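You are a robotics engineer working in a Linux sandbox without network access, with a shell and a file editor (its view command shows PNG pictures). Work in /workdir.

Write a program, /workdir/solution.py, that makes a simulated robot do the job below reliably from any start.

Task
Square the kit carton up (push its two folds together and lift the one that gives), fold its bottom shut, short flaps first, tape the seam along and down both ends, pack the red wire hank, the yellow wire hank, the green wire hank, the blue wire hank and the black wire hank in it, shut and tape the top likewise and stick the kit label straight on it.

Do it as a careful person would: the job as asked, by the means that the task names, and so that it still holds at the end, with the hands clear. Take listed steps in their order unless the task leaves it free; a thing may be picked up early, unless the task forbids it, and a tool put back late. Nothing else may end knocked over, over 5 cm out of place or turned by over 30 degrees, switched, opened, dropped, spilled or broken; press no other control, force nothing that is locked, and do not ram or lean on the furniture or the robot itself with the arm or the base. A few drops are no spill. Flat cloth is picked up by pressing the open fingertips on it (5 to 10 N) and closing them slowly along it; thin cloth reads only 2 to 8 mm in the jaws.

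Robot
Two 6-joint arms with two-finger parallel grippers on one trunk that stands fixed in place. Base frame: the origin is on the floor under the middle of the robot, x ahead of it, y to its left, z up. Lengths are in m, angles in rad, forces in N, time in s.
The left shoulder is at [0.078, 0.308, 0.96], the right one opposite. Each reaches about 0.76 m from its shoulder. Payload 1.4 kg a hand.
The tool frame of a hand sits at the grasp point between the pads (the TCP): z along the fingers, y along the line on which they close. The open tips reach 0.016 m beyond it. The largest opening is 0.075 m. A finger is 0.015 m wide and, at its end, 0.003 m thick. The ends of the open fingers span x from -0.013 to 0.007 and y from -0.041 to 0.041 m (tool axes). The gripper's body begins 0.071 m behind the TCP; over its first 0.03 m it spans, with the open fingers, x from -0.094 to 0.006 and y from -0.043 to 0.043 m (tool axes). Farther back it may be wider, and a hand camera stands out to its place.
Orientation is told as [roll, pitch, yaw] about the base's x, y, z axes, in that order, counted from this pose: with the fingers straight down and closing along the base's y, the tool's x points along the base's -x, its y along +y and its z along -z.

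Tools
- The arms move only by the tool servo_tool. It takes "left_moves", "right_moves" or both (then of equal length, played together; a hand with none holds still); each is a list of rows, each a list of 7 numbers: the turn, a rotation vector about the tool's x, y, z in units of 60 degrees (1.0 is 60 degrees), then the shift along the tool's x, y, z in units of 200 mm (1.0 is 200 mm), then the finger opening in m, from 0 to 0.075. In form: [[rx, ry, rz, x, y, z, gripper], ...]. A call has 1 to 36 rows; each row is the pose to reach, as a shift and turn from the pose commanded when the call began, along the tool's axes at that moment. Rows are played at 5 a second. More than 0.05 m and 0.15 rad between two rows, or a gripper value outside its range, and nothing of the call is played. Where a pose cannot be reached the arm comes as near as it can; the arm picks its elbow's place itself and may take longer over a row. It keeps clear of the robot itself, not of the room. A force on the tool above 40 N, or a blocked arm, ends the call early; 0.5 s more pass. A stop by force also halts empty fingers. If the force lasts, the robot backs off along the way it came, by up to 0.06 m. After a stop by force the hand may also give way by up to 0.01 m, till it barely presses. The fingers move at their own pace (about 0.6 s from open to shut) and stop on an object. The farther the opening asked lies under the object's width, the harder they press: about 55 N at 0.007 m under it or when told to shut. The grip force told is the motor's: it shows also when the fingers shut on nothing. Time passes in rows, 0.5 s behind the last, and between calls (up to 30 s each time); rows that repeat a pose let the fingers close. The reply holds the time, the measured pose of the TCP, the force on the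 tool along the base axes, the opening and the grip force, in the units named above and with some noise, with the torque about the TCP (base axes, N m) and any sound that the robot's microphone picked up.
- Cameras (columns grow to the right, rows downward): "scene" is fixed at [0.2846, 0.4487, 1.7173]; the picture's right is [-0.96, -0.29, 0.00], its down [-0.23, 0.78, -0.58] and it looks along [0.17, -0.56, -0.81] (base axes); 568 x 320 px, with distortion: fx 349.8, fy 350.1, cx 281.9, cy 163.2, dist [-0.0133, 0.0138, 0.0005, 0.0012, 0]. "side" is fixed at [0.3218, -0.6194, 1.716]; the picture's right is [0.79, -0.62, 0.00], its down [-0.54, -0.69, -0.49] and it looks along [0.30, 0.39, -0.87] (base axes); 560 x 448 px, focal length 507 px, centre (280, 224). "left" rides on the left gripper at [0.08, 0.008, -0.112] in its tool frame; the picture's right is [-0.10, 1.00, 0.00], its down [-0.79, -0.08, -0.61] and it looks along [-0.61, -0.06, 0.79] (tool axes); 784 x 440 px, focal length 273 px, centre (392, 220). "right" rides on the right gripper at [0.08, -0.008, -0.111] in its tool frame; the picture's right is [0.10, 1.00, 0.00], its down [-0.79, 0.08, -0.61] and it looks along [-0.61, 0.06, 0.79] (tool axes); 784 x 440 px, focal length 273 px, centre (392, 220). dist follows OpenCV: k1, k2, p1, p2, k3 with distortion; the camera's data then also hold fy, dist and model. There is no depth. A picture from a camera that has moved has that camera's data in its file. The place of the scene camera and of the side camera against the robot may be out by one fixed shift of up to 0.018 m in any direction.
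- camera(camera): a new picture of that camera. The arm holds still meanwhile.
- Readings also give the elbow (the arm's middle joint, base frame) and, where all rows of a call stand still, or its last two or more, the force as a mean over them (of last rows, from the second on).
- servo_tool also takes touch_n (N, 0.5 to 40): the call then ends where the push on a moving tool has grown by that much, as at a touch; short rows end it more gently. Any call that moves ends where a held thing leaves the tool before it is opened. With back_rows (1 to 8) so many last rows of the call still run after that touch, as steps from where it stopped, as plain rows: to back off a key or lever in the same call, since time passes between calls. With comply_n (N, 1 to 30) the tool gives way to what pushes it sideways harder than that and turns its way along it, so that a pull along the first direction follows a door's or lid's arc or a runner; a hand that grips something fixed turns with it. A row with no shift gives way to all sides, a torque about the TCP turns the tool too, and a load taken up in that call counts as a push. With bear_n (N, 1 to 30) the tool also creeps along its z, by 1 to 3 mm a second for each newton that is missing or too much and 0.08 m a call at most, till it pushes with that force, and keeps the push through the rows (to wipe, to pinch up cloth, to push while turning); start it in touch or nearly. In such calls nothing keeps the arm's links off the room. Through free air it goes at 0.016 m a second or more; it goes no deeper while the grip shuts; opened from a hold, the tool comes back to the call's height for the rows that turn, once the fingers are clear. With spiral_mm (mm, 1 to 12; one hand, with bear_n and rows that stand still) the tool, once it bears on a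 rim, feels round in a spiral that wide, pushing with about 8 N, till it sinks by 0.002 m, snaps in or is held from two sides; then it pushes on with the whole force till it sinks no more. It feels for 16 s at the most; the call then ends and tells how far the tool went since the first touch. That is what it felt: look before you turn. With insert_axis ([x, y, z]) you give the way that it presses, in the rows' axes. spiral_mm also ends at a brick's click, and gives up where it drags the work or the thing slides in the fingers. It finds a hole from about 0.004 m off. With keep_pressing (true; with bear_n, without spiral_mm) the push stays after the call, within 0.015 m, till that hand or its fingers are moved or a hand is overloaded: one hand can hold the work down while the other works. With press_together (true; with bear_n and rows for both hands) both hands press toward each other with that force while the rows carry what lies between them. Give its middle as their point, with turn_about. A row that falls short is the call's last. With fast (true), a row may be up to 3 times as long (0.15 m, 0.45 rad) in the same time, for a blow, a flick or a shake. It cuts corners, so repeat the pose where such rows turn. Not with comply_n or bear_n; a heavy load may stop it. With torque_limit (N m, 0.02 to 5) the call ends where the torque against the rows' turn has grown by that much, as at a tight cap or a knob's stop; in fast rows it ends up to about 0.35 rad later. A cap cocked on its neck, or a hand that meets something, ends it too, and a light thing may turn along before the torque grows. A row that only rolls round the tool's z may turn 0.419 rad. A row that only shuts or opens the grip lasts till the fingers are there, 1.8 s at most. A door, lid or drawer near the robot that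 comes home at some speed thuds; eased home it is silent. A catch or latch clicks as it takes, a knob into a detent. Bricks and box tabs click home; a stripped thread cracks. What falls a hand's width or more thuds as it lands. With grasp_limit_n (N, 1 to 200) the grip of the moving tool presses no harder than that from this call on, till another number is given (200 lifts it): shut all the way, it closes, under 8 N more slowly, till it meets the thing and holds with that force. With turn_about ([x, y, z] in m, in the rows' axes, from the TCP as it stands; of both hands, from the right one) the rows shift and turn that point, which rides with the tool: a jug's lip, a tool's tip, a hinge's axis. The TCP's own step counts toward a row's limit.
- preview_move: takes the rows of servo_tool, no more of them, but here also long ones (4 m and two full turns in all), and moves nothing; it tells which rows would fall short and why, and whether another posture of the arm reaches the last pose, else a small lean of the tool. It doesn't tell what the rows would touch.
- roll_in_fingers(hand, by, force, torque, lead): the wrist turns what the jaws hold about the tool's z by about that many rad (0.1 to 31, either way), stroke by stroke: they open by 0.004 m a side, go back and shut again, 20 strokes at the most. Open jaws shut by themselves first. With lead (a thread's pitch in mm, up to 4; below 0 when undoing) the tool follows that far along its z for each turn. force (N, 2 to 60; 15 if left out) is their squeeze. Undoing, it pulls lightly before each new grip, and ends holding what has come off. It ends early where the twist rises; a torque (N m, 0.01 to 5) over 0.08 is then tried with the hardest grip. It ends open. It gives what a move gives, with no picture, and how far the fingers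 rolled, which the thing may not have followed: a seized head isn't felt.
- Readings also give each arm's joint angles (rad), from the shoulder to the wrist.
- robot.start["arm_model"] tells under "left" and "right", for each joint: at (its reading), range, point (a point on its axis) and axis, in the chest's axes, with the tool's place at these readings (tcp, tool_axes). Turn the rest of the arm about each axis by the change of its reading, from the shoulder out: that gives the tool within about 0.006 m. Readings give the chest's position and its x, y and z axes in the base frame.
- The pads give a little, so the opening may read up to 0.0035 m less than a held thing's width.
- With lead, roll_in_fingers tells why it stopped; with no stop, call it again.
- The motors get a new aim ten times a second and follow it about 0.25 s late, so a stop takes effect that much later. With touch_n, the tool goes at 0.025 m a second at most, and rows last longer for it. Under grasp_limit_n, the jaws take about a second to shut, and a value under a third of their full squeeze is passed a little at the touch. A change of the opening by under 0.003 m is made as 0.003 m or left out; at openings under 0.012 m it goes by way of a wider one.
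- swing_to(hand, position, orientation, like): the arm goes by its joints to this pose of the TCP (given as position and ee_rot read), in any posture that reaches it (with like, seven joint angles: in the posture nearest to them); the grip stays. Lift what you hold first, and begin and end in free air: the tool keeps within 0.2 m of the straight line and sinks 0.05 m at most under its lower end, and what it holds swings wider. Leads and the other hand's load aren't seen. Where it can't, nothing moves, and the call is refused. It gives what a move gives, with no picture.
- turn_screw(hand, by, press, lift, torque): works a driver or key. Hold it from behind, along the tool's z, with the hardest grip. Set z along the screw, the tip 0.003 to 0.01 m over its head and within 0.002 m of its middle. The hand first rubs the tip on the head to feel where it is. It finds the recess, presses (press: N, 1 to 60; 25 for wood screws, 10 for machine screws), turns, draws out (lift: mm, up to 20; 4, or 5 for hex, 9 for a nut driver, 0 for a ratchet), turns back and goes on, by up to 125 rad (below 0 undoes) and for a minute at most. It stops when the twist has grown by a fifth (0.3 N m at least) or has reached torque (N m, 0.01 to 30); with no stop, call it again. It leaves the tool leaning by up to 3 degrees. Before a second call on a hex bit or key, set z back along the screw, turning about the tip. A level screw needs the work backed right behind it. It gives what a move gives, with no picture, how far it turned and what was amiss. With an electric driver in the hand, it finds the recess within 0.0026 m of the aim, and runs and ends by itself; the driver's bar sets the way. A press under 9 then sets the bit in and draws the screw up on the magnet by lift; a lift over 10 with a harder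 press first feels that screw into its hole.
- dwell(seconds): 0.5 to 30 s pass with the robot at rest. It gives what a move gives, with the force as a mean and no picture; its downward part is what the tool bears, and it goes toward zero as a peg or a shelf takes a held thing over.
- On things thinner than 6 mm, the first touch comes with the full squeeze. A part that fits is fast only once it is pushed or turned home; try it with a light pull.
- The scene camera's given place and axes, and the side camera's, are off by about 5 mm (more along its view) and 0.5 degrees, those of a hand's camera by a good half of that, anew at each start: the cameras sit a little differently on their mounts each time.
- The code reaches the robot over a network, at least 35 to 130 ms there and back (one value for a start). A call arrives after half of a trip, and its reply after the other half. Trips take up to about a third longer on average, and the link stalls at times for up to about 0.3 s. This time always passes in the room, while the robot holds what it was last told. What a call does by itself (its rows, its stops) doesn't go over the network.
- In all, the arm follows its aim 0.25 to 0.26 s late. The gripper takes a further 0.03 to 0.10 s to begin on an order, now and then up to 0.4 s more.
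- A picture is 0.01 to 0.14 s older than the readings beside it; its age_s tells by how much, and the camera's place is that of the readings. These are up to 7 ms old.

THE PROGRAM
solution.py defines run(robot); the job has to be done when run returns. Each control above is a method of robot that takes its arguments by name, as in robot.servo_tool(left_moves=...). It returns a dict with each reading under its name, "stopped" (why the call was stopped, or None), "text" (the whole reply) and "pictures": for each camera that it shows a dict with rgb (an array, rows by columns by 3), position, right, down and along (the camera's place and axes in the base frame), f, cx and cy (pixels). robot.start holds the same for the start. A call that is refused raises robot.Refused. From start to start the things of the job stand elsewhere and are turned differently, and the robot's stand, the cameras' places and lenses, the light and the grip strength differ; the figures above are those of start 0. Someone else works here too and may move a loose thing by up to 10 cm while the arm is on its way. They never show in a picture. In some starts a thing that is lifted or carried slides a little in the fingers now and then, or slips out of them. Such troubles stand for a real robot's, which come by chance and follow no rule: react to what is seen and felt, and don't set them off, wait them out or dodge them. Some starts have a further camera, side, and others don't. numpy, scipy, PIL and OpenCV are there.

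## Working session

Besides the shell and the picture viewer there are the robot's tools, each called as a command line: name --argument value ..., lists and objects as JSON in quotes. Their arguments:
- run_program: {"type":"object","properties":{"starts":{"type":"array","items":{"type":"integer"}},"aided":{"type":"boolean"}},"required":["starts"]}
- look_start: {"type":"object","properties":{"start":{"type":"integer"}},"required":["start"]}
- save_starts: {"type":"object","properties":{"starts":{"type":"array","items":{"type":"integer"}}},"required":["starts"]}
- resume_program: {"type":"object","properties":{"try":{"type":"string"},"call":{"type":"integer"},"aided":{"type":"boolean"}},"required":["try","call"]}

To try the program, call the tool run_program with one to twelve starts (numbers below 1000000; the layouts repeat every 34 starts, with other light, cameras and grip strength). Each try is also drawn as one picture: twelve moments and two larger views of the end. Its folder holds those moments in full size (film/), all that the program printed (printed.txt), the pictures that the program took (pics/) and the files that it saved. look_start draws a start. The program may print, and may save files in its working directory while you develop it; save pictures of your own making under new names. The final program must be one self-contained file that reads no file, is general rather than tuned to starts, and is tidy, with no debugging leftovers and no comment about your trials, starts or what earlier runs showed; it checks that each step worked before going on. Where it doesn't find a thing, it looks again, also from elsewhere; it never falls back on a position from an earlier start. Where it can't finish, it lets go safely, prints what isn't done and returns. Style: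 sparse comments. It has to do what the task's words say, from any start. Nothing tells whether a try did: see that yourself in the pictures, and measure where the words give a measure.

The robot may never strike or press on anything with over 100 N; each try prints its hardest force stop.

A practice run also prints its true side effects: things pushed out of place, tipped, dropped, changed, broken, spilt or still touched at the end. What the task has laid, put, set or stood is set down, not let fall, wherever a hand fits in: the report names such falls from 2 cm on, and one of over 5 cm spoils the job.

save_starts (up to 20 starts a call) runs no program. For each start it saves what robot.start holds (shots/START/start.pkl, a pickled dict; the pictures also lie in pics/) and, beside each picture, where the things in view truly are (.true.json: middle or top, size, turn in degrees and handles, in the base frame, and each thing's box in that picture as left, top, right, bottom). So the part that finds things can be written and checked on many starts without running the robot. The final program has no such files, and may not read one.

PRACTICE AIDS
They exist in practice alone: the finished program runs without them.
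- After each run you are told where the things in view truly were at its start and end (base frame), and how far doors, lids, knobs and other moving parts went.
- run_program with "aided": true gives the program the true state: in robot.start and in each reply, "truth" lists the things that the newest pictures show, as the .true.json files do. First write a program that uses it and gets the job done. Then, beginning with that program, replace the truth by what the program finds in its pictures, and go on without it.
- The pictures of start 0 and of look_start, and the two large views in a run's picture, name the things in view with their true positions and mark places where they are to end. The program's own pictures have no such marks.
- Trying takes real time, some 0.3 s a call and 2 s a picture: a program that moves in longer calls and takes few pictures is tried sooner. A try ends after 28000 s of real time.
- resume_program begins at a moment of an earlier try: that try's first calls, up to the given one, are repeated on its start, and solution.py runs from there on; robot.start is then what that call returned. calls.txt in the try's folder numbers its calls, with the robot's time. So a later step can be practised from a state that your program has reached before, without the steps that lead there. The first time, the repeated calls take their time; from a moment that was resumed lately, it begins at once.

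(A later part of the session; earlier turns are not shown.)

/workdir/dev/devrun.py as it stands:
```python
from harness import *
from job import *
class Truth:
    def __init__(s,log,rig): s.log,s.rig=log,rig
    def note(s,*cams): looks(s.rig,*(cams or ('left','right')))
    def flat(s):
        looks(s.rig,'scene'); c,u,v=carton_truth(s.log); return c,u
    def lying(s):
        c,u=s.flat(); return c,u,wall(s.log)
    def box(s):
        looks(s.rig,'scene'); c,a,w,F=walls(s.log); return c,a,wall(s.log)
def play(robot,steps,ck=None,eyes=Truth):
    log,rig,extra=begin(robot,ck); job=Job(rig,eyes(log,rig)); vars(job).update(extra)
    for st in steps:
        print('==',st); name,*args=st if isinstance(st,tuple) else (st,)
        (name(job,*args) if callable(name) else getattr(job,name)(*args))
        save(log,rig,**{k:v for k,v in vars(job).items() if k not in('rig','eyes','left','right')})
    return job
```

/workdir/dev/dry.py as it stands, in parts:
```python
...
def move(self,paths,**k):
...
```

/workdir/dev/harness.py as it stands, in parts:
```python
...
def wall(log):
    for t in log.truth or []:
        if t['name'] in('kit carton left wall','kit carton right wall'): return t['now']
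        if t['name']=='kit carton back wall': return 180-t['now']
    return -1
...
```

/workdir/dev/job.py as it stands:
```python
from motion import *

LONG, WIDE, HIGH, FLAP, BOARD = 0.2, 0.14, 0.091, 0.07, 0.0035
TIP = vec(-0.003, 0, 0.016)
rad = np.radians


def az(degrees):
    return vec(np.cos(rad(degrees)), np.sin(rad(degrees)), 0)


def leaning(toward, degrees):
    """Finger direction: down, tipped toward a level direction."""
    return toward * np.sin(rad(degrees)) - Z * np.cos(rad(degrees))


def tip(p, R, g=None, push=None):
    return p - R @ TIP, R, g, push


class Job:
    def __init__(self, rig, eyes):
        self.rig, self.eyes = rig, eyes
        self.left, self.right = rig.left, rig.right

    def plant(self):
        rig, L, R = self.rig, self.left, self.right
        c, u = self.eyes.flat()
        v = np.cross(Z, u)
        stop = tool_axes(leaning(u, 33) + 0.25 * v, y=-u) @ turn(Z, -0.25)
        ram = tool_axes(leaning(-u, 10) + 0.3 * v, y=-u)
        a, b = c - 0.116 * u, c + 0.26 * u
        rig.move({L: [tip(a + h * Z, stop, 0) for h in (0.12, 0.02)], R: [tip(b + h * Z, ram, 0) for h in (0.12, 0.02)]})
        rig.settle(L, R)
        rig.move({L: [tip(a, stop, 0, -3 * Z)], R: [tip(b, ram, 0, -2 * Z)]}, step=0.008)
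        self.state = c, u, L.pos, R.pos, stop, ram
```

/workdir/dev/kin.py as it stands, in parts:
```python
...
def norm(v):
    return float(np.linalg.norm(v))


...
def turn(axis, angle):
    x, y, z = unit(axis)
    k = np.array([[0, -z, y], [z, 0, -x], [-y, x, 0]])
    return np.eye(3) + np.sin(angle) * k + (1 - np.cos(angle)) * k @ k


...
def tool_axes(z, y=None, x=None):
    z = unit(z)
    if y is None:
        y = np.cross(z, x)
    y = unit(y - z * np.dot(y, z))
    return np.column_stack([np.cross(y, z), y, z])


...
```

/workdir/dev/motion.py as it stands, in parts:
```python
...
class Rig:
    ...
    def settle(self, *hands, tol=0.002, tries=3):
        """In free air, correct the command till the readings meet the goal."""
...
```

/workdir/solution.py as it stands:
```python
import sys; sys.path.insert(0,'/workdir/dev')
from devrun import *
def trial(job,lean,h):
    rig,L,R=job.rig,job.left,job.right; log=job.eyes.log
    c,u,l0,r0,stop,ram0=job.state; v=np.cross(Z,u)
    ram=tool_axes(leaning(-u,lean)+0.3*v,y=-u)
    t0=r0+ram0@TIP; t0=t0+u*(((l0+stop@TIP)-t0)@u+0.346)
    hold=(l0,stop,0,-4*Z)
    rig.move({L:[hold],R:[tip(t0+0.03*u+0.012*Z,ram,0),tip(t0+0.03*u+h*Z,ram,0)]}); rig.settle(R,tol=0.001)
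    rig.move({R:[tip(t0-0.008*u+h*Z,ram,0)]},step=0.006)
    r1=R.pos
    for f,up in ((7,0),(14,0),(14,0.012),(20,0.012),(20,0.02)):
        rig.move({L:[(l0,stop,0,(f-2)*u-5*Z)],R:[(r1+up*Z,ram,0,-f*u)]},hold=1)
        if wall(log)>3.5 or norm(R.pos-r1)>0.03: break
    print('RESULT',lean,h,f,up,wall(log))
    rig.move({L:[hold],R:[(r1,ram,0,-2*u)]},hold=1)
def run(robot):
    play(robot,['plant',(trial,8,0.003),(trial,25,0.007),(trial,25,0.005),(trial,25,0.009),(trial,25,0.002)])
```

```bash
cd /workdir; cat dev/harness.py dev/geo.py dev/gunx.py dev/dry.py dev/sheet.py
```

```text
"""Development only: logging, checkpoints."""
import pickle,time,os,glob,json
from motion import *
np.set_printoptions(precision=3,suppress=True,linewidth=200)
STD={'stopped','text','time_s','chest position','chest axes','truth','pictures','taken'}
def short(n): return ''.join(w[0] for w in n.replace('kit carton ','').replace('back','Kack').split()).upper()
def truth_line(tr):
    out=[];ang=[]
    for t in tr or []:
        if t['name']=='kit carton': out.append(f"C{t['centre']} yaw{t.get('yaw')} tilt{t.get('tilt')}")
        elif 'now' in t: ang.append(f"{short(t['name'])}={t['now']:.0f}") if abs(t['now'])>=0.5 and short(t['name']) not in('KW',) else 0
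    return ' '.join(out+sorted(ang))
class Log:
    def __init__(s,robot,n=0):
        s.r=robot;s.start=robot.start;s.Refused=robot.Refused;s.n=n;s.truth=robot.start.get('truth');s.last='';s.rig=None;s.quiet=False
        s.f=open('replies.pkl','wb')
    def __getattr__(s,name):
        def f(**k):
            t=time.time(); s.n+=1
            try: r=getattr(s.r,name)(**k)
            except s.Refused as e:
                print(f'#{s.n} {name} REFUSED',e); raise
            pickle.dump((s.n,name,k,{a:b for a,b in r.items() if a!='pictures'},s.rig and {h:dict(vars(getattr(s.rig,h))) for h in SIDES}),s.f); s.f.flush()
            if r.get('truth'): s.truth=r['truth']
            if name=='camera':
                p=r['pictures'][k['camera']]
                import cv2
                cv2.imwrite(f"c{s.n:03d}_{k['camera']}.jpg",p['rgb'][:,:,::-1],[1,97])
                pickle.dump({a:b for a,b in p.items() if a!='rgb'},open(f"c{s.n:03d}_{k['camera']}.pkl",'wb'))
                print(f"#{s.n} cam {k['camera']} ({time.time()-t:.1f}s)"); return r
            o=f"#{s.n} t{r.get('time_s')} "+('' if name=='servo_tool' else name)
            for h in SIDES:
                if h+'_moves' in k or k.get('hand')==h or name=='dwell':
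                    if h+'_position' not in r: continue
                    o+=f" {h[0].upper()}{np.array(r[h+'_position'])}{np.array(r[h+'_ee_rot']).round(2)} F{np.array(r.get(h+'_mean force',r[h+'_wrist_force'])).round()} o{r[h+'_opening']}"
                    H=s.rig and getattr(s.rig,h)
                    if H and h+'_moves' in k:
                        P,R=H.p,H.R
                        o+=f" e{((np.array(r[h+'_position'])-P)*1000).round().astype(int)}{np.degrees(log_rot(from_rpy(r[h+'_ee_rot'])@R.T)).round().astype(int)}"
            ex={a:b for a,b in r.items() if a not in STD and not a.startswith(('left_','right_')) and 'joints allow' not in a and a!='stops so far'}
            if r.get('stopped'): o+=f" STOP {r['stopped']}"
            if ex: o+=f" {ex}"
            tl=truth_line(r.get('truth'))
            if tl!=s.last: o+='\n      '+tl; s.last=tl
            import re
            print(re.sub(r'(?<=\S) +(?=[\d\]-])',' ',o).replace('[ ','['),flush=True); return r
        return f
def T(log,name):
    return [t for t in log.truth if t['name']==name]
def save(log,rig,**extra):
    d={h:vars(getattr(rig,h)) for h in SIDES}
    pickle.dump((log.n,d,extra),open(f'ck{log.n}.pkl','wb')); print('CHECKPOINT',log.n)
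def begin(robot,ck=None):
    import sys; sys.stdout=open('log.txt','w',buffering=1)
    log=Log(robot); rig=Rig(log); log.rig=rig; extra={}
    if ck:
        log.n,d,extra=pickle.load(open(glob.glob(f'/workdir/runs/{ck[0]}*/ck{ck[1]}.pkl')[0],'rb'))
        for h in SIDES:
            H=getattr(rig,h); vars(H).update(d[h])
    return log,rig,extra
def look_pose(side,target,along,dist,right=None):
    """tool pose whose camera looks along `along` at target (target seen in upper part of the picture)."""
    z=unit(along); R=tool_axes(z,y=np.cross(z,-X) if right is None else right)
    return np.array(target)-R@vec(0.08,0,-0.112)-dist*z,R
def view(side,target,az,el,dist,tilt=0.3,rolls=np.linspace(-3.1,3.1,32)):
    """camera at azimuth az, elevation el (deg) from the target"""
    az,el=np.radians([az,el]); d=-vec(np.cos(el)*np.cos(az),np.cos(el)*np.sin(az),np.sin(el))
    best=None
    for r in rolls:
        R=tool_axes(d,y=np.cross(d,Z+0.01*X))@turn(Z,r)@turn(Y,tilt)
        p=np.array(target)-d*dist-R@vec(0.08,0,-0.112)
        low=min((p+R@vec(*c))[2] for c in [(0,.04,.016),(0,-.04,.016),(-.094,.045,-.07),(-.094,-.045,-.07),(.1,0,-.11)])
        m=ik(side,p,R)[1]-0.05*abs(R[:,1]@Y-1)
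        if best is None or min(m,0.3)+min(0,low-0.82)*5>best[0]: best=(min(m,0.3)+min(0,low-0.82)*5,p,R,low)
    return best

def carton_truth(log):
    t=T(log,'kit carton')[0]; a=np.radians(t['yaw']); u=vec(np.cos(a),np.sin(a),0)
    return vec(*t['centre'][:2],TABLE),u,np.cross(Z,u)
def wall(log):
    for t in log.truth or []:
        if t['name'] in('kit carton left wall','kit carton right wall'): return t['now']
        if t['name']=='kit carton back wall': return 180-t['now']
    return -1
TIP=vec(-0.003,0,0.016)
def tip(p,R,g=None): return (np.array(p)-R@TIP,R,g)
def rad(a): return np.radians(a)
def looks(rig,*names):
    for n in names: rig.picture(n)
def margins(side,poses):
    out=[]
    for p in poses:
        q,m=ik(side,p[0],p[1]); out.append((round(m,2),round(chain(side,q)[0][2][0],2)))
    return ' '.join(f'{a}/{b}' for a,b in out)
def st(log,rig=None):
    t=T(log,'kit carton inside'); print('   inside',t and t[0])
def az(a): return vec(np.cos(rad(a)),np.sin(rad(a)),0)
def ori(kx,ky,yaw): return tool_axes(vec(kx,ky,-1),x=-az(yaw))
def inside(log,z=0.8975):
    t=T(log,'kit carton inside')[0]; s=az(t['yaw']); s=s if s[0]+s[1]>0 else -s
    return vec(*t['top'][:2],z),s,np.cross(Z,s)
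def arc(H,inn,a,r=0.052): return H+r*(Z*np.cos(rad(a))+inn*np.sin(rad(a)))+0.006*(-inn*np.cos(rad(a))+Z*np.sin(rad(a)))
def mix(a,keys,vals): return [np.interp(a,keys,v) for v in zip(*vals)]
def walls(log):
    """centre of the rim and, for each flap, the middle of its hinge and its inward normal"""
    t=T(log,'kit carton')[0]; c,s,w=inside(log); th=rad(wall(log)); u=az(t['yaw']); f=vec(*t['centre'][:2],c[2])
    n=unit((c-f)*vec(1,1,0)); n=np.cross(Z,u)*np.sign(np.cross(Z,u)@n); side=u*np.cos(th)+n*np.sin(th)
    m=f+0.07*side; k=np.cross(Z,side); k=k*np.sign(k@s)
    return m,s,w,{'near':(m-0.1*s,k),'far':(m+0.1*s,-k),'left':(m+0.07*side*np.sign(side@w),-w),'right':(m-0.07*side*np.sign(side@w),w)}

def folder(c,inn,half,a,lean,f=0,out=0,up=0,r=0.054,g=0.055):
    n=inn*np.cos(rad(a))-Z*np.sin(rad(a))
    R=tool_axes(inn*np.sin(rad(lean))-Z*np.cos(rad(lean)),x=-inn)
    p=c-half*inn+r*(Z*np.cos(rad(a))+inn*np.sin(rad(a)))-0.006*n-out*inn+up*Z
    return (*tip(p,R,g),f*n)
"""Development only: rough shapes for clearance checks and drawings."""
from harness import *
from scipy.spatial import cKDTree
import cv2
def boxpts(lo,hi,d=0.008):
    g=[np.linspace(a,b,max(2,int((b-a)/d)+2)) for a,b in zip(lo,hi)]
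    P=np.stack(np.meshgrid(*g,indexing='ij'),-1).reshape(-1,3)
    return P[((np.abs(P-lo)<1e-9)|(np.abs(P-hi)<1e-9)).any(1)]
def cyl(a,b,r,d=0.01):
    a,b=np.array(a,float),np.array(b,float); R=tool_axes(b-a,y=vec(.3,.5,.81))
    ang=np.linspace(0,6.283,max(6,int(6.283*r/d)),endpoint=False)
    ring=(R[:,:2]@np.array([np.cos(ang),np.sin(ang)])).T
    return np.vstack([a+(b-a)*t+r*ring for t in np.linspace(0,1,int(norm(b-a)/d)+2)]+[e+r*k*ring for e in(a,b) for k in(.1,.55)])
def fingers(g):
    out=[]
    for z in np.linspace(0.016,-0.071,12):
        k=(0.016-z)/0.087; th=0.003+0.025*k; xl=-0.011-0.07*k
        for s in(-1,1):
            for x in np.linspace(xl,0.006,int((0.006-xl)/0.008)+2):
                out+=[(x,s*g/2,z),(x,s*min(g/2+th,max(0.043,g/2+0.003)),z)]
    return np.array(out)
BODY=np.vstack([boxpts(vec(-.094,-.045,-.10),vec(.006,.045,-.071)),cyl((-.044,0,-.1),(-.044,0,-.195),.031),
   boxpts(vec(.065,-.022,-.14),vec(.105,.022,-.10)),cyl((-.02,0,-.15),(.07,0,-.135),.01)])
def hand_pts(side,p,R,g=0,arm=True,finger=True):
    P=[p+BODY@R.T]+([p+fingers(g or 0)@R.T] if finger else [])
    if arm:
        q,m=ik(side,p,R); pts,_=chain(side,q); ax=(R@turn(Z,-q[5]))[:,0]
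        P+=[cyl(pts[3]-0.035*ax,pts[3]+0.05*ax,.031,.015),cyl(pts[3],pts[2],.032,.015),cyl(pts[2],pts[1],.032,.02),cyl(pts[1],pts[0],.035,.02)]
    return np.vstack(P)
def gap(A,B): return float(cKDTree(A).query(B)[0].min())
def quad(a,u,v,d=0.008):
    return np.array([a+u*i+v*j for i in np.linspace(0,1,int(norm(u)/d)+2) for j in np.linspace(0,1,int(norm(v)/d)+2)])
def carton_pts(c,s,short=(0,0),long=(0,0),depth=0.16,up=Z,walls=True):
    w=np.cross(up,s); P=[]
    for e,a,b in zip((-1,1),short,long):
        if walls: P+=[quad(c+e*.1*s-.07*w,.14*w,-depth*up),quad(c+e*.07*w-.1*s,.2*s,-depth*up)]
        if a is not None: P.append(quad(c+e*.1*s-.068*w,.136*w,.07*(up*np.cos(rad(a))-e*s*np.sin(rad(a)))))
        if b is not None: P.append(quad(c+e*.07*w-.098*s,.196*s,.07*(up*np.cos(rad(b))-e*w*np.sin(rad(b)))))
    return np.vstack(P)
def draw(rows,c,s=X,size=380,span=0.62,name='/workdir/out/g.png'):
    """rows: list of lists of point sets; three views each"""
    w=np.cross(Z,s); cols=[(60,120,190),(220,80,0),(0,0,220),(0,150,0),(120,120,120),(200,0,200)]; out=[]
    for sets in rows:
        ims=[]
        for a,b in((-Y,X),(s,Z),(-w,Z)):
            im=np.full((size,size,3),255,'u1')
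            for P,col in zip(sets,cols):
                uv=np.c_[(P-c)@a,-(P-c)@b]/span*size+size/2
                for x,y in uv.astype(int): cv2.circle(im,(x,y),1,col,-1)
            if b is Z: yy=int((c[2]-TABLE)/span*size+size/2); cv2.line(im,(0,yy),(size,yy),(0,0,0))
            cv2.rectangle(im,(0,0),(size-1,size-1),(0,0,0)); ims.append(im)
        out.append(np.vstack(ims))
    cv2.imwrite(name,np.hstack(out))
def az(a): return vec(np.cos(rad(a)),np.sin(rad(a)),0)
from harness import *
ROLLER=vec(.105,-.062,.028); GRIP=vec(-.095,-.026,.026)
f=np.radians(40); Rt=tool_axes(vec(np.sin(f),0,-np.cos(f)),y=Y)
def gun_axes(d,att):
    a=np.radians(att); e1=-np.cos(a)*Z-np.sin(a)*d; e2=np.sin(a)*Z-np.cos(a)*d
    return np.column_stack([e1,e2,np.cross(e1,e2)])
def gun(log):
    t=[t for t in log.truth if 'tape' in t['name']]; print('   ',t); return t
def pose(roller,att=37,d=-X):
    G=gun_axes(d,att); return (roller+G@(GRIP-ROLLER),G@Rt,None)
def press(F,att=37,d=-X):
    return np.r_[F,np.cross(gun_axes(d,att)@(ROLLER-GRIP),F)]
"""dry.py RUN CALL : plays solution.py on an ideal robot from that moment; tells reach and clearance."""
import sys,os,glob,pickle,runpy,builtins
sys.path.insert(0,'/workdir/dev')
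from geo import *
import motion,harness
def replies(run):
    f=open(glob.glob(f'/workdir/runs/{run}*')[0]+'/replies.pkl','rb')
    while True:
        try: yield pickle.load(f)
        except EOFError: return
state={}; rs=[]
if sys.argv[1]=='s':
    import json
    state=pickle.load(open(f'/workdir/shots/{sys.argv[2]}/start.pkl','rb')); state['truth']=[t for f in glob.glob(f'/workdir/shots/{sys.argv[2]}/pics/*.true.json') for t in json.load(open(f))['things']]
else: rs=[r for r in replies(sys.argv[1]) if r[0]<=int(sys.argv[2])]
for r in rs: state.update({k:v for k,v in r[3].items() if v is not None and 'mean' not in k and 'reach' not in k})
out=sys.stdout; rig0=[None]; poses=[]
class Fake:
    class Refused(Exception): pass
    start=dict(state,stopped=None,text='')
    def __getattr__(s,name):
        def f(**k):
            r=dict(s.start)
            if name=='camera': r['pictures']={k['camera']:{'rgb':np.zeros((8,8,3),'u1')}}; return r
            for h in(rig0[0].left,rig0[0].right) if rig0[0] else ():
                r[h.side+'_position']=h.p.tolist(); r[h.side+'_ee_rot']=to_rpy(h.R).tolist()
            return r
        return f
old=motion.Rig.move
def move(self,paths,**k):
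    rig0[0]=self; cur={h:(h.p,h.R,h.g) for h in(self.left,self.right)}; worst=9; wm={}
    for i in range(max(map(len,paths.values()))):
        nxt={h:tuple(o if n is None else n for o,n in zip(cur[h],paths[h][i][:3])) if h in paths and i<len(paths[h]) else cur[h] for h in cur}
        for t in(.33,.66,1):
            b={h:motion.blend((*cur[h],0),(*nxt[h],0),t)[:3] for h in cur}
            worst=min(worst,gap(*[hand_pts(h.side,*b[h]) for h in cur]))
            for h in paths: wm[h.side[0]]=min(wm.get(h.side[0],9),round(ik(h.side,*b[h][:2])[1],2))
        cur=nxt
    poses.append({h.side:cur[h] for h in cur})
    import traceback; ln=[f.lineno for f in traceback.extract_stack() if 'solution' in f.filename or 'job' in f.filename][-1]
    if worst<0.035 or min(wm.values())<0.1: print(len(poses)-1,'line',ln,'gap',round(worst,3),{a:float(b) for a,b in wm.items()},file=out)
    return old(self,paths,**k)
motion.Rig.move=move
os.makedirs('/tmp/dry',exist_ok=True); os.chdir('/tmp/dry')
try: runpy.run_path('/workdir/solution.py')['run'](Fake()); print('dry run ok',file=out)
finally: pickle.dump(poses,open('/tmp/dry/poses.pkl','wb'))
import sys,cv2,numpy as np,glob,os
# sheet.py run cols scale n1 n2 ...   (hand pictures are turned upright)
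run=sorted(glob.glob(f'/workdir/runs/{sys.argv[1]}*'))[-1]; cols=int(sys.argv[2]); sc=float(sys.argv[3])
sel=sys.argv[4:]
fs=sorted(glob.glob(run+'/c*.jpg'),key=lambda f:int(os.path.basename(f)[1:].split('_')[0]))
def ok(f):
    b=os.path.basename(f); n=int(b[1:].split('_')[0])
    cams=[s for s in sel if s.isalpha()]; nums=[s for s in sel if not s.isalpha()]
    if cams and not any(c in b for c in cams): return False
    if not nums: return True
    for s in nums:
        a=s.split('-')
        if int(a[0])<=n<=int(a[-1]): return True
ims=[]
for f in filter(ok,fs):
    im=cv2.imread(f)
    if 'left' in f or 'right' in f: im=im[::-1,::-1]
    m=np.percentile(im,97); im=(np.clip(im/max(m,60),0,1.1)**0.8*225).astype('u1')
    k=min(784/im.shape[1],440/im.shape[0])*sc
    im=cv2.resize(im,None,fx=k,fy=k,interpolation=cv2.INTER_AREA if k<1 else cv2.INTER_CUBIC)
    cv2.putText(im,os.path.basename(f)[1:-4],(4,16),0,0.55,(0,255,255),1); ims.append(im)
H=max(i.shape[0] for i in ims);W=max(i.shape[1] for i in ims)
ims=[cv2.copyMakeBorder(i,0,H-i.shape[0],0,W-i.shape[1],0) for i in ims]
while len(ims)%cols: ims.append(ims[0]*0)
cv2.imwrite('/workdir/out/a.png',np.vstack([np.hstack(ims[i:i+cols]) for i in range(0,len(ims),cols)]))
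print(run,len(ims))
```

View /workdir/start0/pics/000_scene.png

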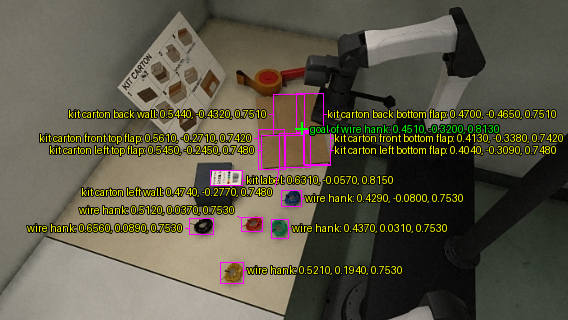

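View /workdir/start0/pics/000_side.png

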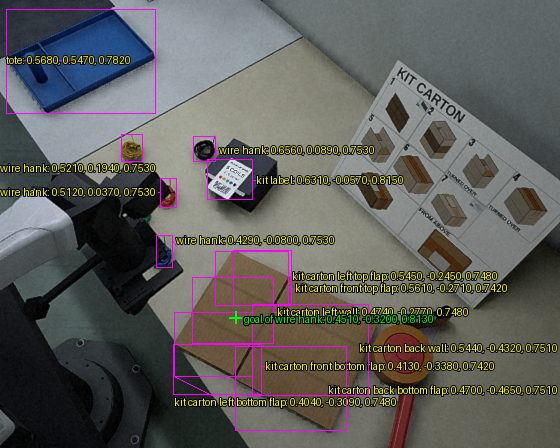

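```bash
cd /workdir; cat runs/012_start20/log.txt | cut -c1-260 | head -70; ls runs/012_start20 runs/013_start20; cat shots/20/pics/000_scene.true.json | python -m json.tool --compact | cut -c1-3500
```

```text
[ 0.474 -0.016  0.76 ] [ 0.474 -0.014  0.74 ] [-4.5  5.7 13.6]
#13 t16.4  L[0.474 -0.015 0.762][-0.5 -0.39 0.12] F[-2. 4. 1.] o0.0 e[0 1 2][-1 0 0] R[0.523 -0.378 0.771][0.32 -0.38 0.11] F[-13. 4. 2.] o0.0 e[-1 -4 2][0 -1 -1]
      C[0.496, -0.115, 0.742] yaw-81.0 tilt0 LW=2 RW=2
#14 t17.4  R[0.526 -0.365 0.77 ][0.32 -0.39 0.13] F[5. -3. 1.] o0.0 e[3 1 4][0 -1 1]
#15 t18.5  R[0.525 -0.367 0.769][0.33 -0.38 0.12] F[-7. 4. 2.] o0.0 e[2 -1 4][0 -1 0]
#16 t19.5  R[0.524 -0.365 0.766][0.32 -0.37 0.12] F[-9. 3. 2.] o0.0 e[1 1 1][0 0 0]
#17 t20.5  R[0.522 -0.367 0.764][0.33 -0.36 0.12] F[-13. 6. 2.] o0.0 e[-1 -1 -1][0 0 0]
#18 cam right (2.2s)
#19 t22.5  R[0.52 -0.358 0.759][0.3 -0.36 0.12] F[12. -8. -2.] o0.0 e[0 -12 -7][-2 0 -1]
      C[0.5, -0.114, 0.742] yaw-82.0 tilt0 LW=2 RW=2
#20 cam right (1.4s)
#21 t24.1  L[0.474 -0.017 0.763][-0.49 -0.39 0.12] F[-0. 4. 1.] o0.0 e[-1 -1 3][0 0 0] R[0.519 -0.356 0.757][0.32 -0.37 0.12] F[-10. -0. 3.] o0.0 e[-1 2 -2][0 0 0]
      C[0.507, -0.113, 0.742] yaw-83.0 tilt0 LW=2 RW=2
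#22 t25.3  L[0.474 -0.019 0.764][-0.5 -0.39 0.12] F[-2. 10. 1.] o0.0 e[-1 -3 4][-1 0 0] R[0.519 -0.354 0.757][0.34 -0.36 0.12] F[-10. -6. 2.] o0.0 e[-1 5 -2][0 1 0]
      C[0.507, -0.112, 0.743] yaw-83.0 tilt0 LW=2 RW=2
#23 t26.6  L[0.474 -0.021 0.765][-0.5 -0.4 0.12] F[-3. 14. 1.] o0.0 e[-1 -5 5][-1 0 0] R[0.519 -0.351 0.757][0.34 -0.36 0.12] F[-9. -11. 3.] o0.0 e[-2 7 -2][1 1 0]
#24 t28.3  L[0.474 -0.017 0.763][-0.49 -0.39 0.12] F[-5. 21. 1.] o0.0 e[0 -1 3][0 0 0] R[0.521 -0.357 0.757][0.33 -0.36 0.12] F[-6. -16. 3.] o0.0 e[0 2 -1][0 0 0] STOP stopped in row 3 (right hand): the arm was blocked (hand on something outside); the commande
#25 t30.1  L[0.474 -0.022 0.764][-0.51 -0.4 0.12] F[-2. 18. 9.] o0.0 e[0 -6 4][-1 0 0] R[0.516 -0.348 0.774][0.35 -0.35 0.12] F[2. -21. -5.] o0.0 e[-4 10 0][1 1 1] {'stops so far': 1}
      C[0.504, -0.112, 0.747] yaw-83.0 tilt2 LW=2 RW=2
#26 cam right (1.6s)
#27 t32.1  L[0.474 -0.015 0.761][-0.49 -0.39 0.12] F[3. -1. 8.] o0.0 e[0 1 1][0 0 0] R[0.519 -0.357 0.76 ][0.33 -0.36 0.12] F[0. -3. 3.] o0.0 e[-1 1 1][0 0 0] {'stops so far': 1}
      C[0.507, -0.112, 0.743] yaw-83.0 tilt1 LW=2 RW=2
#28 t33.2  L[0.474 -0.015 0.761][-0.5 -0.39 0.12] F[4. -0. 8.] o0.0 e[0 1 1][0 0 0] R[0.523 -0.367 0.774][0.35 -0.37 0.12] F[-12. 5. 3.] o0.0 e[-1 7 2][1 0 1] {'stops so far': 1}
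      C[0.507, -0.113, 0.742] yaw-83.0 tilt0 LW=2 RW=2
#29 t34.3  R[0.521 -0.358 0.769][0.35 -0.36 0.12] F[6. -4. -0.] o0.0 e[-2 8 1][1 0 1] {'stops so far': 1}
#30 t35.3  R[0.525 -0.362 0.768][0.34 -0.37 0.11] F[-4. 1. 2.] o0.0 e[2 4 0][1 0 0] {'stops so far': 1}
#31 t36.3  R[0.524 -0.365 0.767][0.33 -0.37 0.12] F[-8. 3. 2.] o0.0 e[1 1 -1][0 0 0] {'stops so far': 1}
#32 t37.4  R[0.524 -0.365 0.767][0.33 -0.37 0.12] F[-8. 4. 1.] o0.0 e[1 1 -1][0 0 0] {'stops so far': 1}
#33 cam right (1.9s)
#34 t39.3  R[0.522 -0.357 0.764][0.29 -0.36 0.12] F[13. -7. -3.] o0.0 e[2 -11 -4][-2 0 -1] {'stops so far': 1}
      C[0.507, -0.112, 0.742] yaw-83.0 tilt0 LW=2 RW=2
#35 cam right (1.4s)
#36 t40.9  L[0.473 -0.016 0.761][-0.5 -0.39 0.12] F[-1. 4. 9.] o0.0 e[-1 0 1][0 0 0] R[0.522 -0.356 0.765][0.31 -0.36 0.12] F[-10. -1. 2.] o0.0 e[-1 1 1][-1 0 0] {'stops so far': 1}
      C[0.508, -0.112, 0.743] yaw-83.0 tilt1 LW=2 RW=2
#37 t42.1  L[0.473 -0.018 0.762][-0.51 -0.39 0.12] F[-2. 9. 9.] o0.0 e[-1 -2 2][-1 0 0] R[0.522 -0.353 0.765][0.32 -0.35 0.12] F[-11. -6. 2.] o0.0 e[-1 4 1][0 1 0] {'stops so far': 1}
#38 t43.4  L[0.474 -0.02 0.763][-0.51 -0.39 0.12] F[-3. 14. 9.] o0.0 e[-1 -4 3][-1 0 0] R[0.521 -0.35 0.766][0.33 -0.35 0.12] F[-5. -12. 2.] o0.0 e[-1 7 2][0 1 0] {'stops so far': 1}
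      C[0.508, -0.112, 0.742] yaw-83.0 tilt0 LW=3 RW=3
#39 t45.1  L[0.474 -0.016 0.763][-0.5 -0.39 0.12] F[-4. 20. 9.] o0.0 e[0 0 3][-1 0 0] R[0.523 -0.356 0.766][0.31 -0.36 0.12] F[-6. -17. 1.] o0.0 e[0 1 2][-1 0 0] STOP stopped in row 3 (right hand): the arm was blocked (hand on something outside); the commanded
#40 t47.0  L[0.474 -0.022 0.764][-0.52 -0.4 0.12] F[-0. 19. 9.] o0.0 e[-1 -6 4][-1 0 0] R[0.518 -0.346 0.782][0.34 -0.34 0.13] F[2. -20. -3.] o0.0 e[-4 11 3][1 1 1] {'stops so far': 2}
      C[0.507, -0.112, 0.742] yaw-84.0 tilt0 LW=10 RW=10
#41 cam right (1.4s)
#42 cam side (1.4s)
CHECKPOINT 42
runs/012_start20:
c018_right.jpg
c018_right.pkl
c020_right.jpg
c020_right.pkl
c026_right.jpg
c026_right.pkl
c033_right.jpg
c033_right.pkl
c035_right.jpg
c035_right.pkl
c041_right.jpg
c041_right.pkl
c042_side.jpg
c042_side.pkl
calls.txt
ck42.pkl
film
film.png
log.txt
pics
printed.txt
replies.pkl
solution.py

runs/013_start20:
c047_side.jpg
c047_side.pkl
c048_right.jpg
c048_right.pkl
c049_scene.jpg
c049_scene.pkl
c051_side.jpg
c051_side.pkl
c053_side.jpg
c053_side.pkl
c054_right.jpg
c054_right.pkl
calls.txt
ck49.pkl
ck54.pkl
film
film.png
log.txt
pics
printed.txt
replies.pkl
solution.py
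{"time_s":0.0,"things":[{"name":"kit carton","centre":[0.497,-0.132,0.742],"size":[0.2,0.091,0.004],"yaw":-83.0,"tilt":0,"foot_top_z":[0.74,0.743],"box":[242,181,310,217]},{"name":"wire hank","centre":[0.654,-0.028,0.753],"size":[0.05,0.061,0.026],"yaw":-131.0,"tilt":0,"foot_top_z":[0.74,0.766],"box":[228,233,254,255]},{"name":"kit carton inside","top":[0.458,-0.137,0.813],"size":[0.188,0.128],"yaw":-83.0},{"name":"wire hank","centre":[0.385,0.316,0.753],"size":[0.054,0.059,0.026],"yaw":-86.0,"tilt":0,"foot_top_z":[0.74,0.766],"box":[432,271,456,302]},{"name":"wire hank","centre":[0.45,0.219,0.753],"size":[0.065,0.052,0.026],"yaw":1.0,"tilt":0,"foot_top_z":[0.74,0.766],"box":[372,257,395,287]},{"name":"wire hank","centre":[0.305,-0.012,0.753],"size":[0.048,0.068,0.026],"yaw":-104.0,"tilt":0,"foot_top_z":[0.74,0.766],"box":[344,162,370,179]},{"name":"wire hank","centre":[0.444,0.095,0.753],"size":[0.065,0.046,0.026],"yaw":32.0,"tilt":0,"foot_top_z":[0.74,0.766],"box":[336,217,360,240]},{"name":"kit label","centre":[0.598,0.134,0.815],"size":[0.056,0.09,0.0],"yaw":-96.0,"tilt":0,"foot_top_z":[0.814,0.816],"box":[283,251,336,297]},{"name":"kit carton left bottom flap","centre":[0.416,-0.112,0.748],"handles":[[0.392,-0.137,0.749]],"moves":"turns","axis":[0.13,-0.99,0.03],"pivot":[0.452,-0.107,0.748],"now":0.0,"shut_open":[90.0,0.0],"box":[269,144,326,191]},{"name":"kit carton front bottom flap","centre":[0.416,-0.142,0.742],"handles":[[0.385,-0.113,0.742]],"moves":"turns","axis":[-0.13,0.99,0.0],"pivot":[0.452,-0.137,0.742],"now":0.0,"shut_open":[90.0,0.0],"box":[269,143,327,191]},{"name":"kit carton back bottom flap","centre":[0.434,-0.281,0.751],"handles":[[0.411,-0.316,0.751]],"moves":"turns","axis":[0.13,-0.99,0.0],"pivot":[0.469,-0.276,0.751],"now":0.0,"shut_open":[90.0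,0.0],"box":[217,106,287,158]},{"name":"kit carton left wall","centre":[0.493,-0.102,0.748],"moves":"turns","axis":[-0.99,-0.13,0.0],"pivot":[0.502,-0.171,0.749],"now":2.0,"shut_open":[90.0,0.0],"box":[244,160,309,215]},{"name":"kit carton right bottom flap","centre":[0.442,-0.31,0.744],"handles":[[0.412,-0.291,0.743]],"moves":"turns","axis":[-0.13,0.99,-0.03],"pivot":[0.477,-0.306,0.744],"now":-0.0,"shut_open":[90.0,0.0]},{"name":"kit carton back wall","centre":[0.515,-0.27,0.751],"moves":"turns","axis":[-0.99,-0.13,0.0],"pivot":[0.527,-0.37,0.749],"now":178.0,"shut_open":[90.0,0.0],"box":[190,119,269,181]},{"name":"kit carton right wall","centre":[0.518,-0.3,0.744],"moves":"turns","axis":[-0.99,-0.13,0.0],"pivot":[0.51,-0.231,0.743],"now":2.0,"shut_open":[90.0,0.0]},{"name":"kit carton left top flap","centre":[0.57,-0.092,0.748],"handles":[[0.597,-0.088,0.748]],"moves":"turns","axis":[-0.13,0.99,-0.03],"pivot":[0.534,-0.096,0.748],"now":0.0,"shut_open":[90.0,0.0],"box":[224,181,284,234]}]}
```

```bash
cd /workdir; cat runs/013_start20/log.txt | cut -c1-230; cat runs/013_start20/solution.py; cat runs/023_start20/solution.py; cat dev/ortho.py; cat runs/032_start20/log.txt | cut -c1-200 | sed -n 1,32p
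```

```text
#43 t49.3  L[0.474 -0.017 0.762][-0.5 -0.39 0.12] F[3. 5. 7.] o0.0 e[0 -1 1][0 0 0] R[0.521 -0.344 0.811][0.31 -0.37 0.13] F[1. -12. -3.] o0.0 e[3 2 4][0 -1 1] {'stops so far': 2}
      C[0.508, -0.113, 0.742] yaw-83.0 tilt0 LW=22 RW=22
#44 t51.0  L[0.473 -0.017 0.761][-0.5 -0.39 0.12] F[6. 2. 6.] o0.0 e[-1 -1 0][0 0 0] R[0.52 -0.319 0.856][0.31 -0.37 0.13] F[1. -6. -2.] o0.0 e[4 3 7][0 -1 0] {'stops so far': 2}
      C[0.509, -0.113, 0.742] yaw-83.0 tilt0 LW=43 RW=43
#45 t52.6  L[0.473 -0.016 0.761][-0.5 -0.39 0.12] F[5. 1. 6.] o0.0 e[-1 0 0][0 0 0] R[0.514 -0.266 0.893][0.33 -0.38 0.13] F[11. -4. 1.] o0.0 e[3 8 7][1 -1 1] {'stops so far': 2}
      C[0.509, -0.115, 0.743] yaw-83.0 tilt1 LW=71 RW=71
#46 t54.3  L[0.474 -0.016 0.761][-0.5 -0.39 0.13] F[4. 1. 5.] o0.0 e[0 0 0][0 0 0] R[0.503 -0.215 0.902][0.32 -0.35 0.12] F[14. -5. 2.] o0.0 e[-1 0 4][1 0 0] {'stops so far': 2}
      C[0.507, -0.116, 0.743] yaw-84.0 tilt1 LW=92 RW=92
#47 cam side (1.2s)
#48 cam right (1.7s)
#49 cam scene (1.3s)
CHECKPOINT 49
#50 t56.0  R[0.509 -0.246 0.922][0.32 -0.36 0.12] F[-4. 0. -4.] o0.0 e[1 -1 4][0 0 0] {'stops so far': 2}
      C[0.508, -0.115, 0.753] yaw-84.0 tilt7 LW=73 RW=73
#51 cam side (1.0s)
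#52 t61.7 dwell L[0.474 -0.016 0.761][-0.5 -0.39 0.13] F[4. 0. 6.] o0.0 R[0.508 -0.246 0.923][0.32 -0.36 0.12] F[-4. 0. -3.] o0.0 {'stops so far': 2}
      C[0.507, -0.115, 0.754] yaw-84.0 tilt7 LW=73 RW=73
#53 cam side (2.0s)
#54 cam right (1.7s)
CHECKPOINT 54
import sys; sys.path.insert(0,'/workdir/dev')
from harness import *
def run(robot):
    log,rig,_=begin(robot,('012',42)); R=rig.right; L=rig.left
    a=np.radians(-84); u=vec(np.cos(a),np.sin(a),0); v=np.cross(Z,u)
    r0=R.pos.copy()+0.006*u; l0=vec(0.474,-0.016,0.761)
    arc=lambda t: r0+0.14*((np.cos(np.radians(t))-np.cos(0.17))*u+(np.sin(np.radians(t))-np.sin(0.17))*Z)
    for t0,t1,f in((10,20,10),(20,40,5),(40,65,3),(65,90,2)):
        rig.move({R:[(arc(t),None,None) for t in np.linspace(t0,t1,5)[1:]],L:[(l0,None,None)]},push={R:-f*u,L:f*0.5*u-4*Z})
    rig.picture('side');rig.picture('right');rig.picture('scene')
    save(log,rig)
    rig.go(R,arc(90)+0.03*u+0.02*Z)
    rig.picture('side')
    rig.call('dwell',seconds=5)
    rig.picture('side');rig.picture('right')
    save(log,rig)
import sys; sys.path.insert(0,'/workdir/dev')
from harness import *
def run(robot):
    log,rig,_=begin(robot,('021',113)); R=rig.right; L=rig.left
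    c=vec(0.512,-0.095,0.74); a=rad(-85); u=vec(np.cos(a),np.sin(a),0); v=np.cross(Z,u)
    rig.move({L:[(L.p-0.03*v+0.03*Z,None,None),(L.p-0.05*v-0.1*u+0.15*Z,None,None),(vec(0.33,0.25,0.98),tool_axes(vec(0.3,-0.5,-1),y=Y),None)]})
    Rf=tool_axes(v*np.cos(rad(25))-u*np.sin(rad(25)),x=u)
    R0=turn(u,rad(-30))@Rf; p0=c+0.02*u-0.1*v+0.147*Z
    R1=turn(u,rad(-90))@Rf; R2=turn(Z,rad(-95))@R1
    path=[(p0-0.04*R0[:,2]-0.008*Z,R0,0.05),(p0,R0,0.05),(p0+0.13*Z,turn(u,rad(-60))@Rf,0),(p0+0.12*Z-0.0*v,R1,0),(vec(0.46,-0.19,1.0),R2,0),(vec(0.46,-0.19,0.955),R2,0)]
    print(margins('right',path))
    rig.move({R:[(R.p+0.1*Z-0.05*v,None,0.05),(p0-0.04*v+0.05*u+0.08*Z,turn(u,-0.3)@R0,0.05),path[0]]}); rig.settle(R)
    looks(rig,'right','scene')
    rig.move({R:path[1:2]},step=0.015); rig.settle(R)
    looks(rig,'right')
    save(log,rig)
    rig.go(R,g=0,hold=3)
    rig.move({R:path[2:4]})
    looks(rig,'scene','right'); st(log)
    rig.move({R:path[4:5]})
    rig.move({R:path[5:]},step=0.01)
    looks(rig,'scene','right'); st(log)
    save(log,rig)
import pickle,cv2,numpy as np,sys
def proj(p,P):
    d=P-p['position']; x=d@p['right']; y=d@p['down']; z=d@p['along']
    x=x/z;y=y/z
    if 'dist' in p:
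        k1,k2,p1,p2,k3=p['dist']; r=x*x+y*y; g=1+k1*r+k2*r*r+k3*r**3
        x,y=x*g+2*p1*x*y+p2*(r+2*x*x), y*g+p1*(r+2*y*y)+2*p2*x*y
    return np.stack([p['cx']+p['f']*x,p['cy']+p.get('fy',p['f'])*y],-1),z
def ortho(p,z=0.745,x0=0.1,x1=0.95,y0=-0.85,y1=0.55,res=0.003):
    X,Y=np.meshgrid(np.arange(x1,x0,-res),np.arange(y1,y0,-res),indexing='ij')
    uv,zz=proj(p,np.stack([X,Y,np.full_like(X,z)],-1))
    uv[zz<0.01]=-10
    return cv2.remap(p['rgb'],uv[...,0].astype('f4'),uv[...,1].astype('f4'),cv2.INTER_CUBIC)
if __name__=='__main__':
  for k in range(3):
    ims=[]
    for s in range(k*12,k*12+12):
        st=pickle.load(open(f'shots/{s%34}/start.pkl','rb'))
        im=ortho(st['pictures']['scene'],res=0.0025)[:,:,::-1].copy()
        cv2.putText(im,str(s),(5,25),0,0.8,(0,255,255),2)
        ims.append(im)
    cv2.imwrite(f'out/o{k}.png',np.vstack([np.hstack(ims[i:i+3]) for i in range(0,12,3)]))
== plant
#1 cam scene (1.2s)
#2 t3.8  L[0.473 -0.009 0.774][-0.6 -0.15 0.33] F[1. 0. 4.] o0.0 e[-2 1 1][0 0 0] R[0.521 -0.397 0.777][0.17 -0.3 0.11] F[1. -1. 3.] o0.0 e[-1 -3 2][0 0 -1]
      C[0.497, -0.132, 0.742] yaw-83.0 tilt0 LW=2 RW=2
#3 t4.8  L[0.476 -0.011 0.775][-0.61 -0.16 0.34] F[1. 0. 5.] o0.0 e[1 -1 3][0 0 0] R[0.523 -0.393 0.776][0.17 -0.3 0.12] F[-2. -1. 4.] o0.0 e[1 0 2][0 0 0]
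#4 t5.9  L[0.476 -0.011 0.774][-0.61 -0.16 0.34] F[-8. 5. 3.] o0.0 e[1 -1 2][0 0 0] R[0.522 -0.394 0.775][0.16 -0.3 0.12] F[-0. -2. 4.] o0.0 e[1 0 0][0 0 0]
#5 t6.9  L[0.475 -0.01 0.77 ][-0.6 -0.15 0.34] F[-9. 5. 3.] o0.0 e[0 0 -2][0 0 0]
#6 t8.3  L[0.472 -0.009 0.758][-0.59 -0.14 0.34] F[-6. 5. 12.] o0.0 e[-3 1 5][1 1 0] R[0.518 -0.393 0.756][0.17 -0.29 0.13] F[4. -3. 8.] o0.0 e[-3 1 2][0 1 0]
CHECKPOINT 6
== (<function trial at 0x7f4c1fa3fa60>, 8, 0.003)
#7 t9.6  L[0.472 -0.008 0.759][-0.6 -0.15 0.34] F[8. -2. 4.] o0.0 e[0 0 1][0 0 0] R[0.519 -0.393 0.757][0.14 -0.29 0.12] F[6. -4. 6.] o0.0 e[0 -1 -2][0 0 0]
#8 t10.6  R[0.519 -0.393 0.758][0.13 -0.3 0.12] F[11. -4. -0.] o0.0 e[1 -1 -1][0 0 0]
#9 t11.6  R[0.519 -0.391 0.759][0.13 -0.3 0.12] F[-1. -1. -2.] o0.0 e[1 1 -1][0 0 0]
#10 t12.7  R[0.518 -0.391 0.759][0.13 -0.3 0.13] F[-2. -0. -3.] o0.0 e[0 1 0][0 0 0]
#11 t14.9  R[0.517 -0.37 0.759][0.07 -0.3 0.13] F[11. -6. -1.] o0.0 e[3 -16 0][-4 -1 -1]
      C[0.497, -0.129, 0.742] yaw-83.0 tilt0 LW=2 RW=2
#12 t16.1  L[0.471 -0.01 0.76 ][-0.61 -0.15 0.33] F[5. 4. 4.] o0.0 e[-1 -2 2][0 0 0] R[0.509 -0.352 0.758][0.18 -0.28 0.12] F[-11. 0. 4.] o0.0 e[-8 18 -1][3 1 1]
      C[0.496, -0.11, 0.742] yaw-84.0 tilt0 LW=2 RW=2
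#13 t17.4  L[0.471 -0.012 0.762][-0.61 -0.15 0.33] F[4. 8. 4.] o0.0 e[-1 -4 4][0 0 0] R[0.509 -0.349 0.758][0.2 -0.27 0.12] F[-9. -6. 3.] o0.0 e[-8 21 -1][3 2 1]
#14 t18.4  L[0.471 -0.012 0.762][-0.61 -0.15 0.33] F[4. 8. 4.] o0.0 e[-1 -4 4][0 0 0] R[0.507 -0.349 0.762][0.2 -0.26 0.12] F[0. -10. -5.] o0.0 e[-10 21 -9][3 2 1]
#15 t19.4  L[0.471 -0.014 0.763][-0.62 -0.15 0.33] F[3. 15. 4.] o0.0 e[-1 -6 5][-1 0 0] R[0.506 -0.347 0.763][0.2 -0.26 0.12] F[2. -15. -6.] o0.0 e[-11 24 -8][4 3 1]
      C[0.495, -0.11, 0.743] yaw-85.0 tilt0 LW=2 RW=2
#16 t20.4  L[0.471 -0.014 0.763][-0.62 -0.15 0.33] F[2. 14. 4.] o0.0 e[-1 -6 5][-1 0 0] R[0.506 -0.347 0.77 ][0.21 -0.26 0.12] F[1. -14. -5.] o0.0 e[-11 23 -9][4 3 1]
      C[0.495, -0.11, 0.745] yaw-85.0 tilt2 LW=2 RW=2
RESULT 8 0.003 20 0.02 2.0
#17 t21.9  L[0.472 -0.008 0.759][-0.6 -0.16 0.34] F[6. -2. 3.] o0.0 e[0 0 1][0 0 0] R[0.509 -0.357 0.757][0.18 -0.27 0.12] F[0. 0. 4.] o0.0 e[-8 13 -2][3 2 1]
      C[0.496, -0.11, 0.742] yaw-84.0 tilt0 LW=2 RW=2
CHECKPOINT 17
== (<function trial at 0x7f4c1fa3fa60>, 25, 0.007)
#18 t23.5  L[0.472 -0.008 0.759][-0.6 -0.16 0.34] F[7. -3. 3.] o0.0 e[0 0 1][0 0 0] R[0.52 -0.399 0.758][0.4 -0.33 0.12] F[-9. 5. 2.] o0.0 e[1 -3 -4][-1 -1 -1]
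#19 t24.7  R[0.518 -0.394 0.76 ][0.42 -0.32 0.13] F[-12. 6. 2.] o0.0 e[-1 3 -2][0 0 0]
#20 t25.8  R[0.519 -0.396 0.761][0.42 -0.32 0.12] F[-14. 6. 3.] o0.0 e[0 0 0][0 0 0]
```

```bash
cd /workdir; cat > solution.py <<'E'
import sys; sys.path.insert(0,'/workdir/dev')
from devrun import *
def plant(job,ll=29,lp=0.42,roll=0):
    rig,L,R=job.rig,job.left,job.right
    c,u=job.eyes.flat(); v=np.cross(Z,u)
    stop=tool_axes(leaning(u,ll)+lp*v,y=-u)@turn(Z,roll); ram=tool_axes(leaning(-u,22)+0.35*v,y=-u)
    a,b=c-0.112*u,c+0.255*u
    rig.move({L:[tip(a+h*Z,stop,0) for h in (0.12,0.02)],R:[tip(b+h*Z,ram,0) for h in (0.12,0.02)]})
    rig.settle(L,R)
    rig.move({L:[tip(a,stop,0,-3*Z)],R:[tip(b,ram,0,-1*Z)]},step=0.008)
    l0,z0=L.pos,R.pos[2]
    hold=(l0,stop,0,-4*Z)
    p=R.pos+u*((L.pos+stop@TIP-R.pos-ram@TIP)@u+0.340)+0.004*Z
    rig.move({L:[hold],R:[(R.pos+0.008*Z,ram,0),(p,ram,0,-3*u)]},step=0.01)
    print('gap',(R.pos+R.rot@TIP-L.pos-L.rot@TIP)@u)
    job.state=c,u,l0,vec(*R.pos[:2],z0),stop,ram
def trial(job,h,lean=22):
    rig,L,R=job.rig,job.left,job.right; log=job.eyes.log
    c,u,l0,r0,stop,ram=job.state; v=np.cross(Z,u)
    t0=r0+ram@TIP; ram=tool_axes(leaning(-u,lean)+0.35*v,y=-u)
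    hold=(l0,stop,0,-4*Z)
    rig.move({L:[hold],R:[tip(t0+0.012*u+(h+0.006)*Z,ram,0),tip(t0+0.003*u+h*Z,ram,0)]},step=0.01); rig.settle(R,tol=0.001)
    r1=R.p-0.003*u
    for f,up in ((7,0),(15,0),(21,0.0),(21,0.012),(21,0.022)):
        rig.move({L:[(l0,stop,0,(f-2)*u-5*Z)],R:[(r1+up*Z,ram,0,-f*u)]},hold=1)
        if f==15: hh=R.pos[2]-r0[2]
        if wall(log)>5 or norm(R.pos-r1)>0.04: break
    print('RESULT',lean,h,round(hh,4),f,up,wall(log))
    rig.move({L:[hold],R:[(r1,ram,0,-2*u)]},hold=1)
def run(robot):
    play(robot,[plant,(trial,0.003),(trial,0.010),(trial,0.005),(trial,0.008),(trial,0.0065)])
E
python dev/dry.py s 20
```

```text
dry run ok
```

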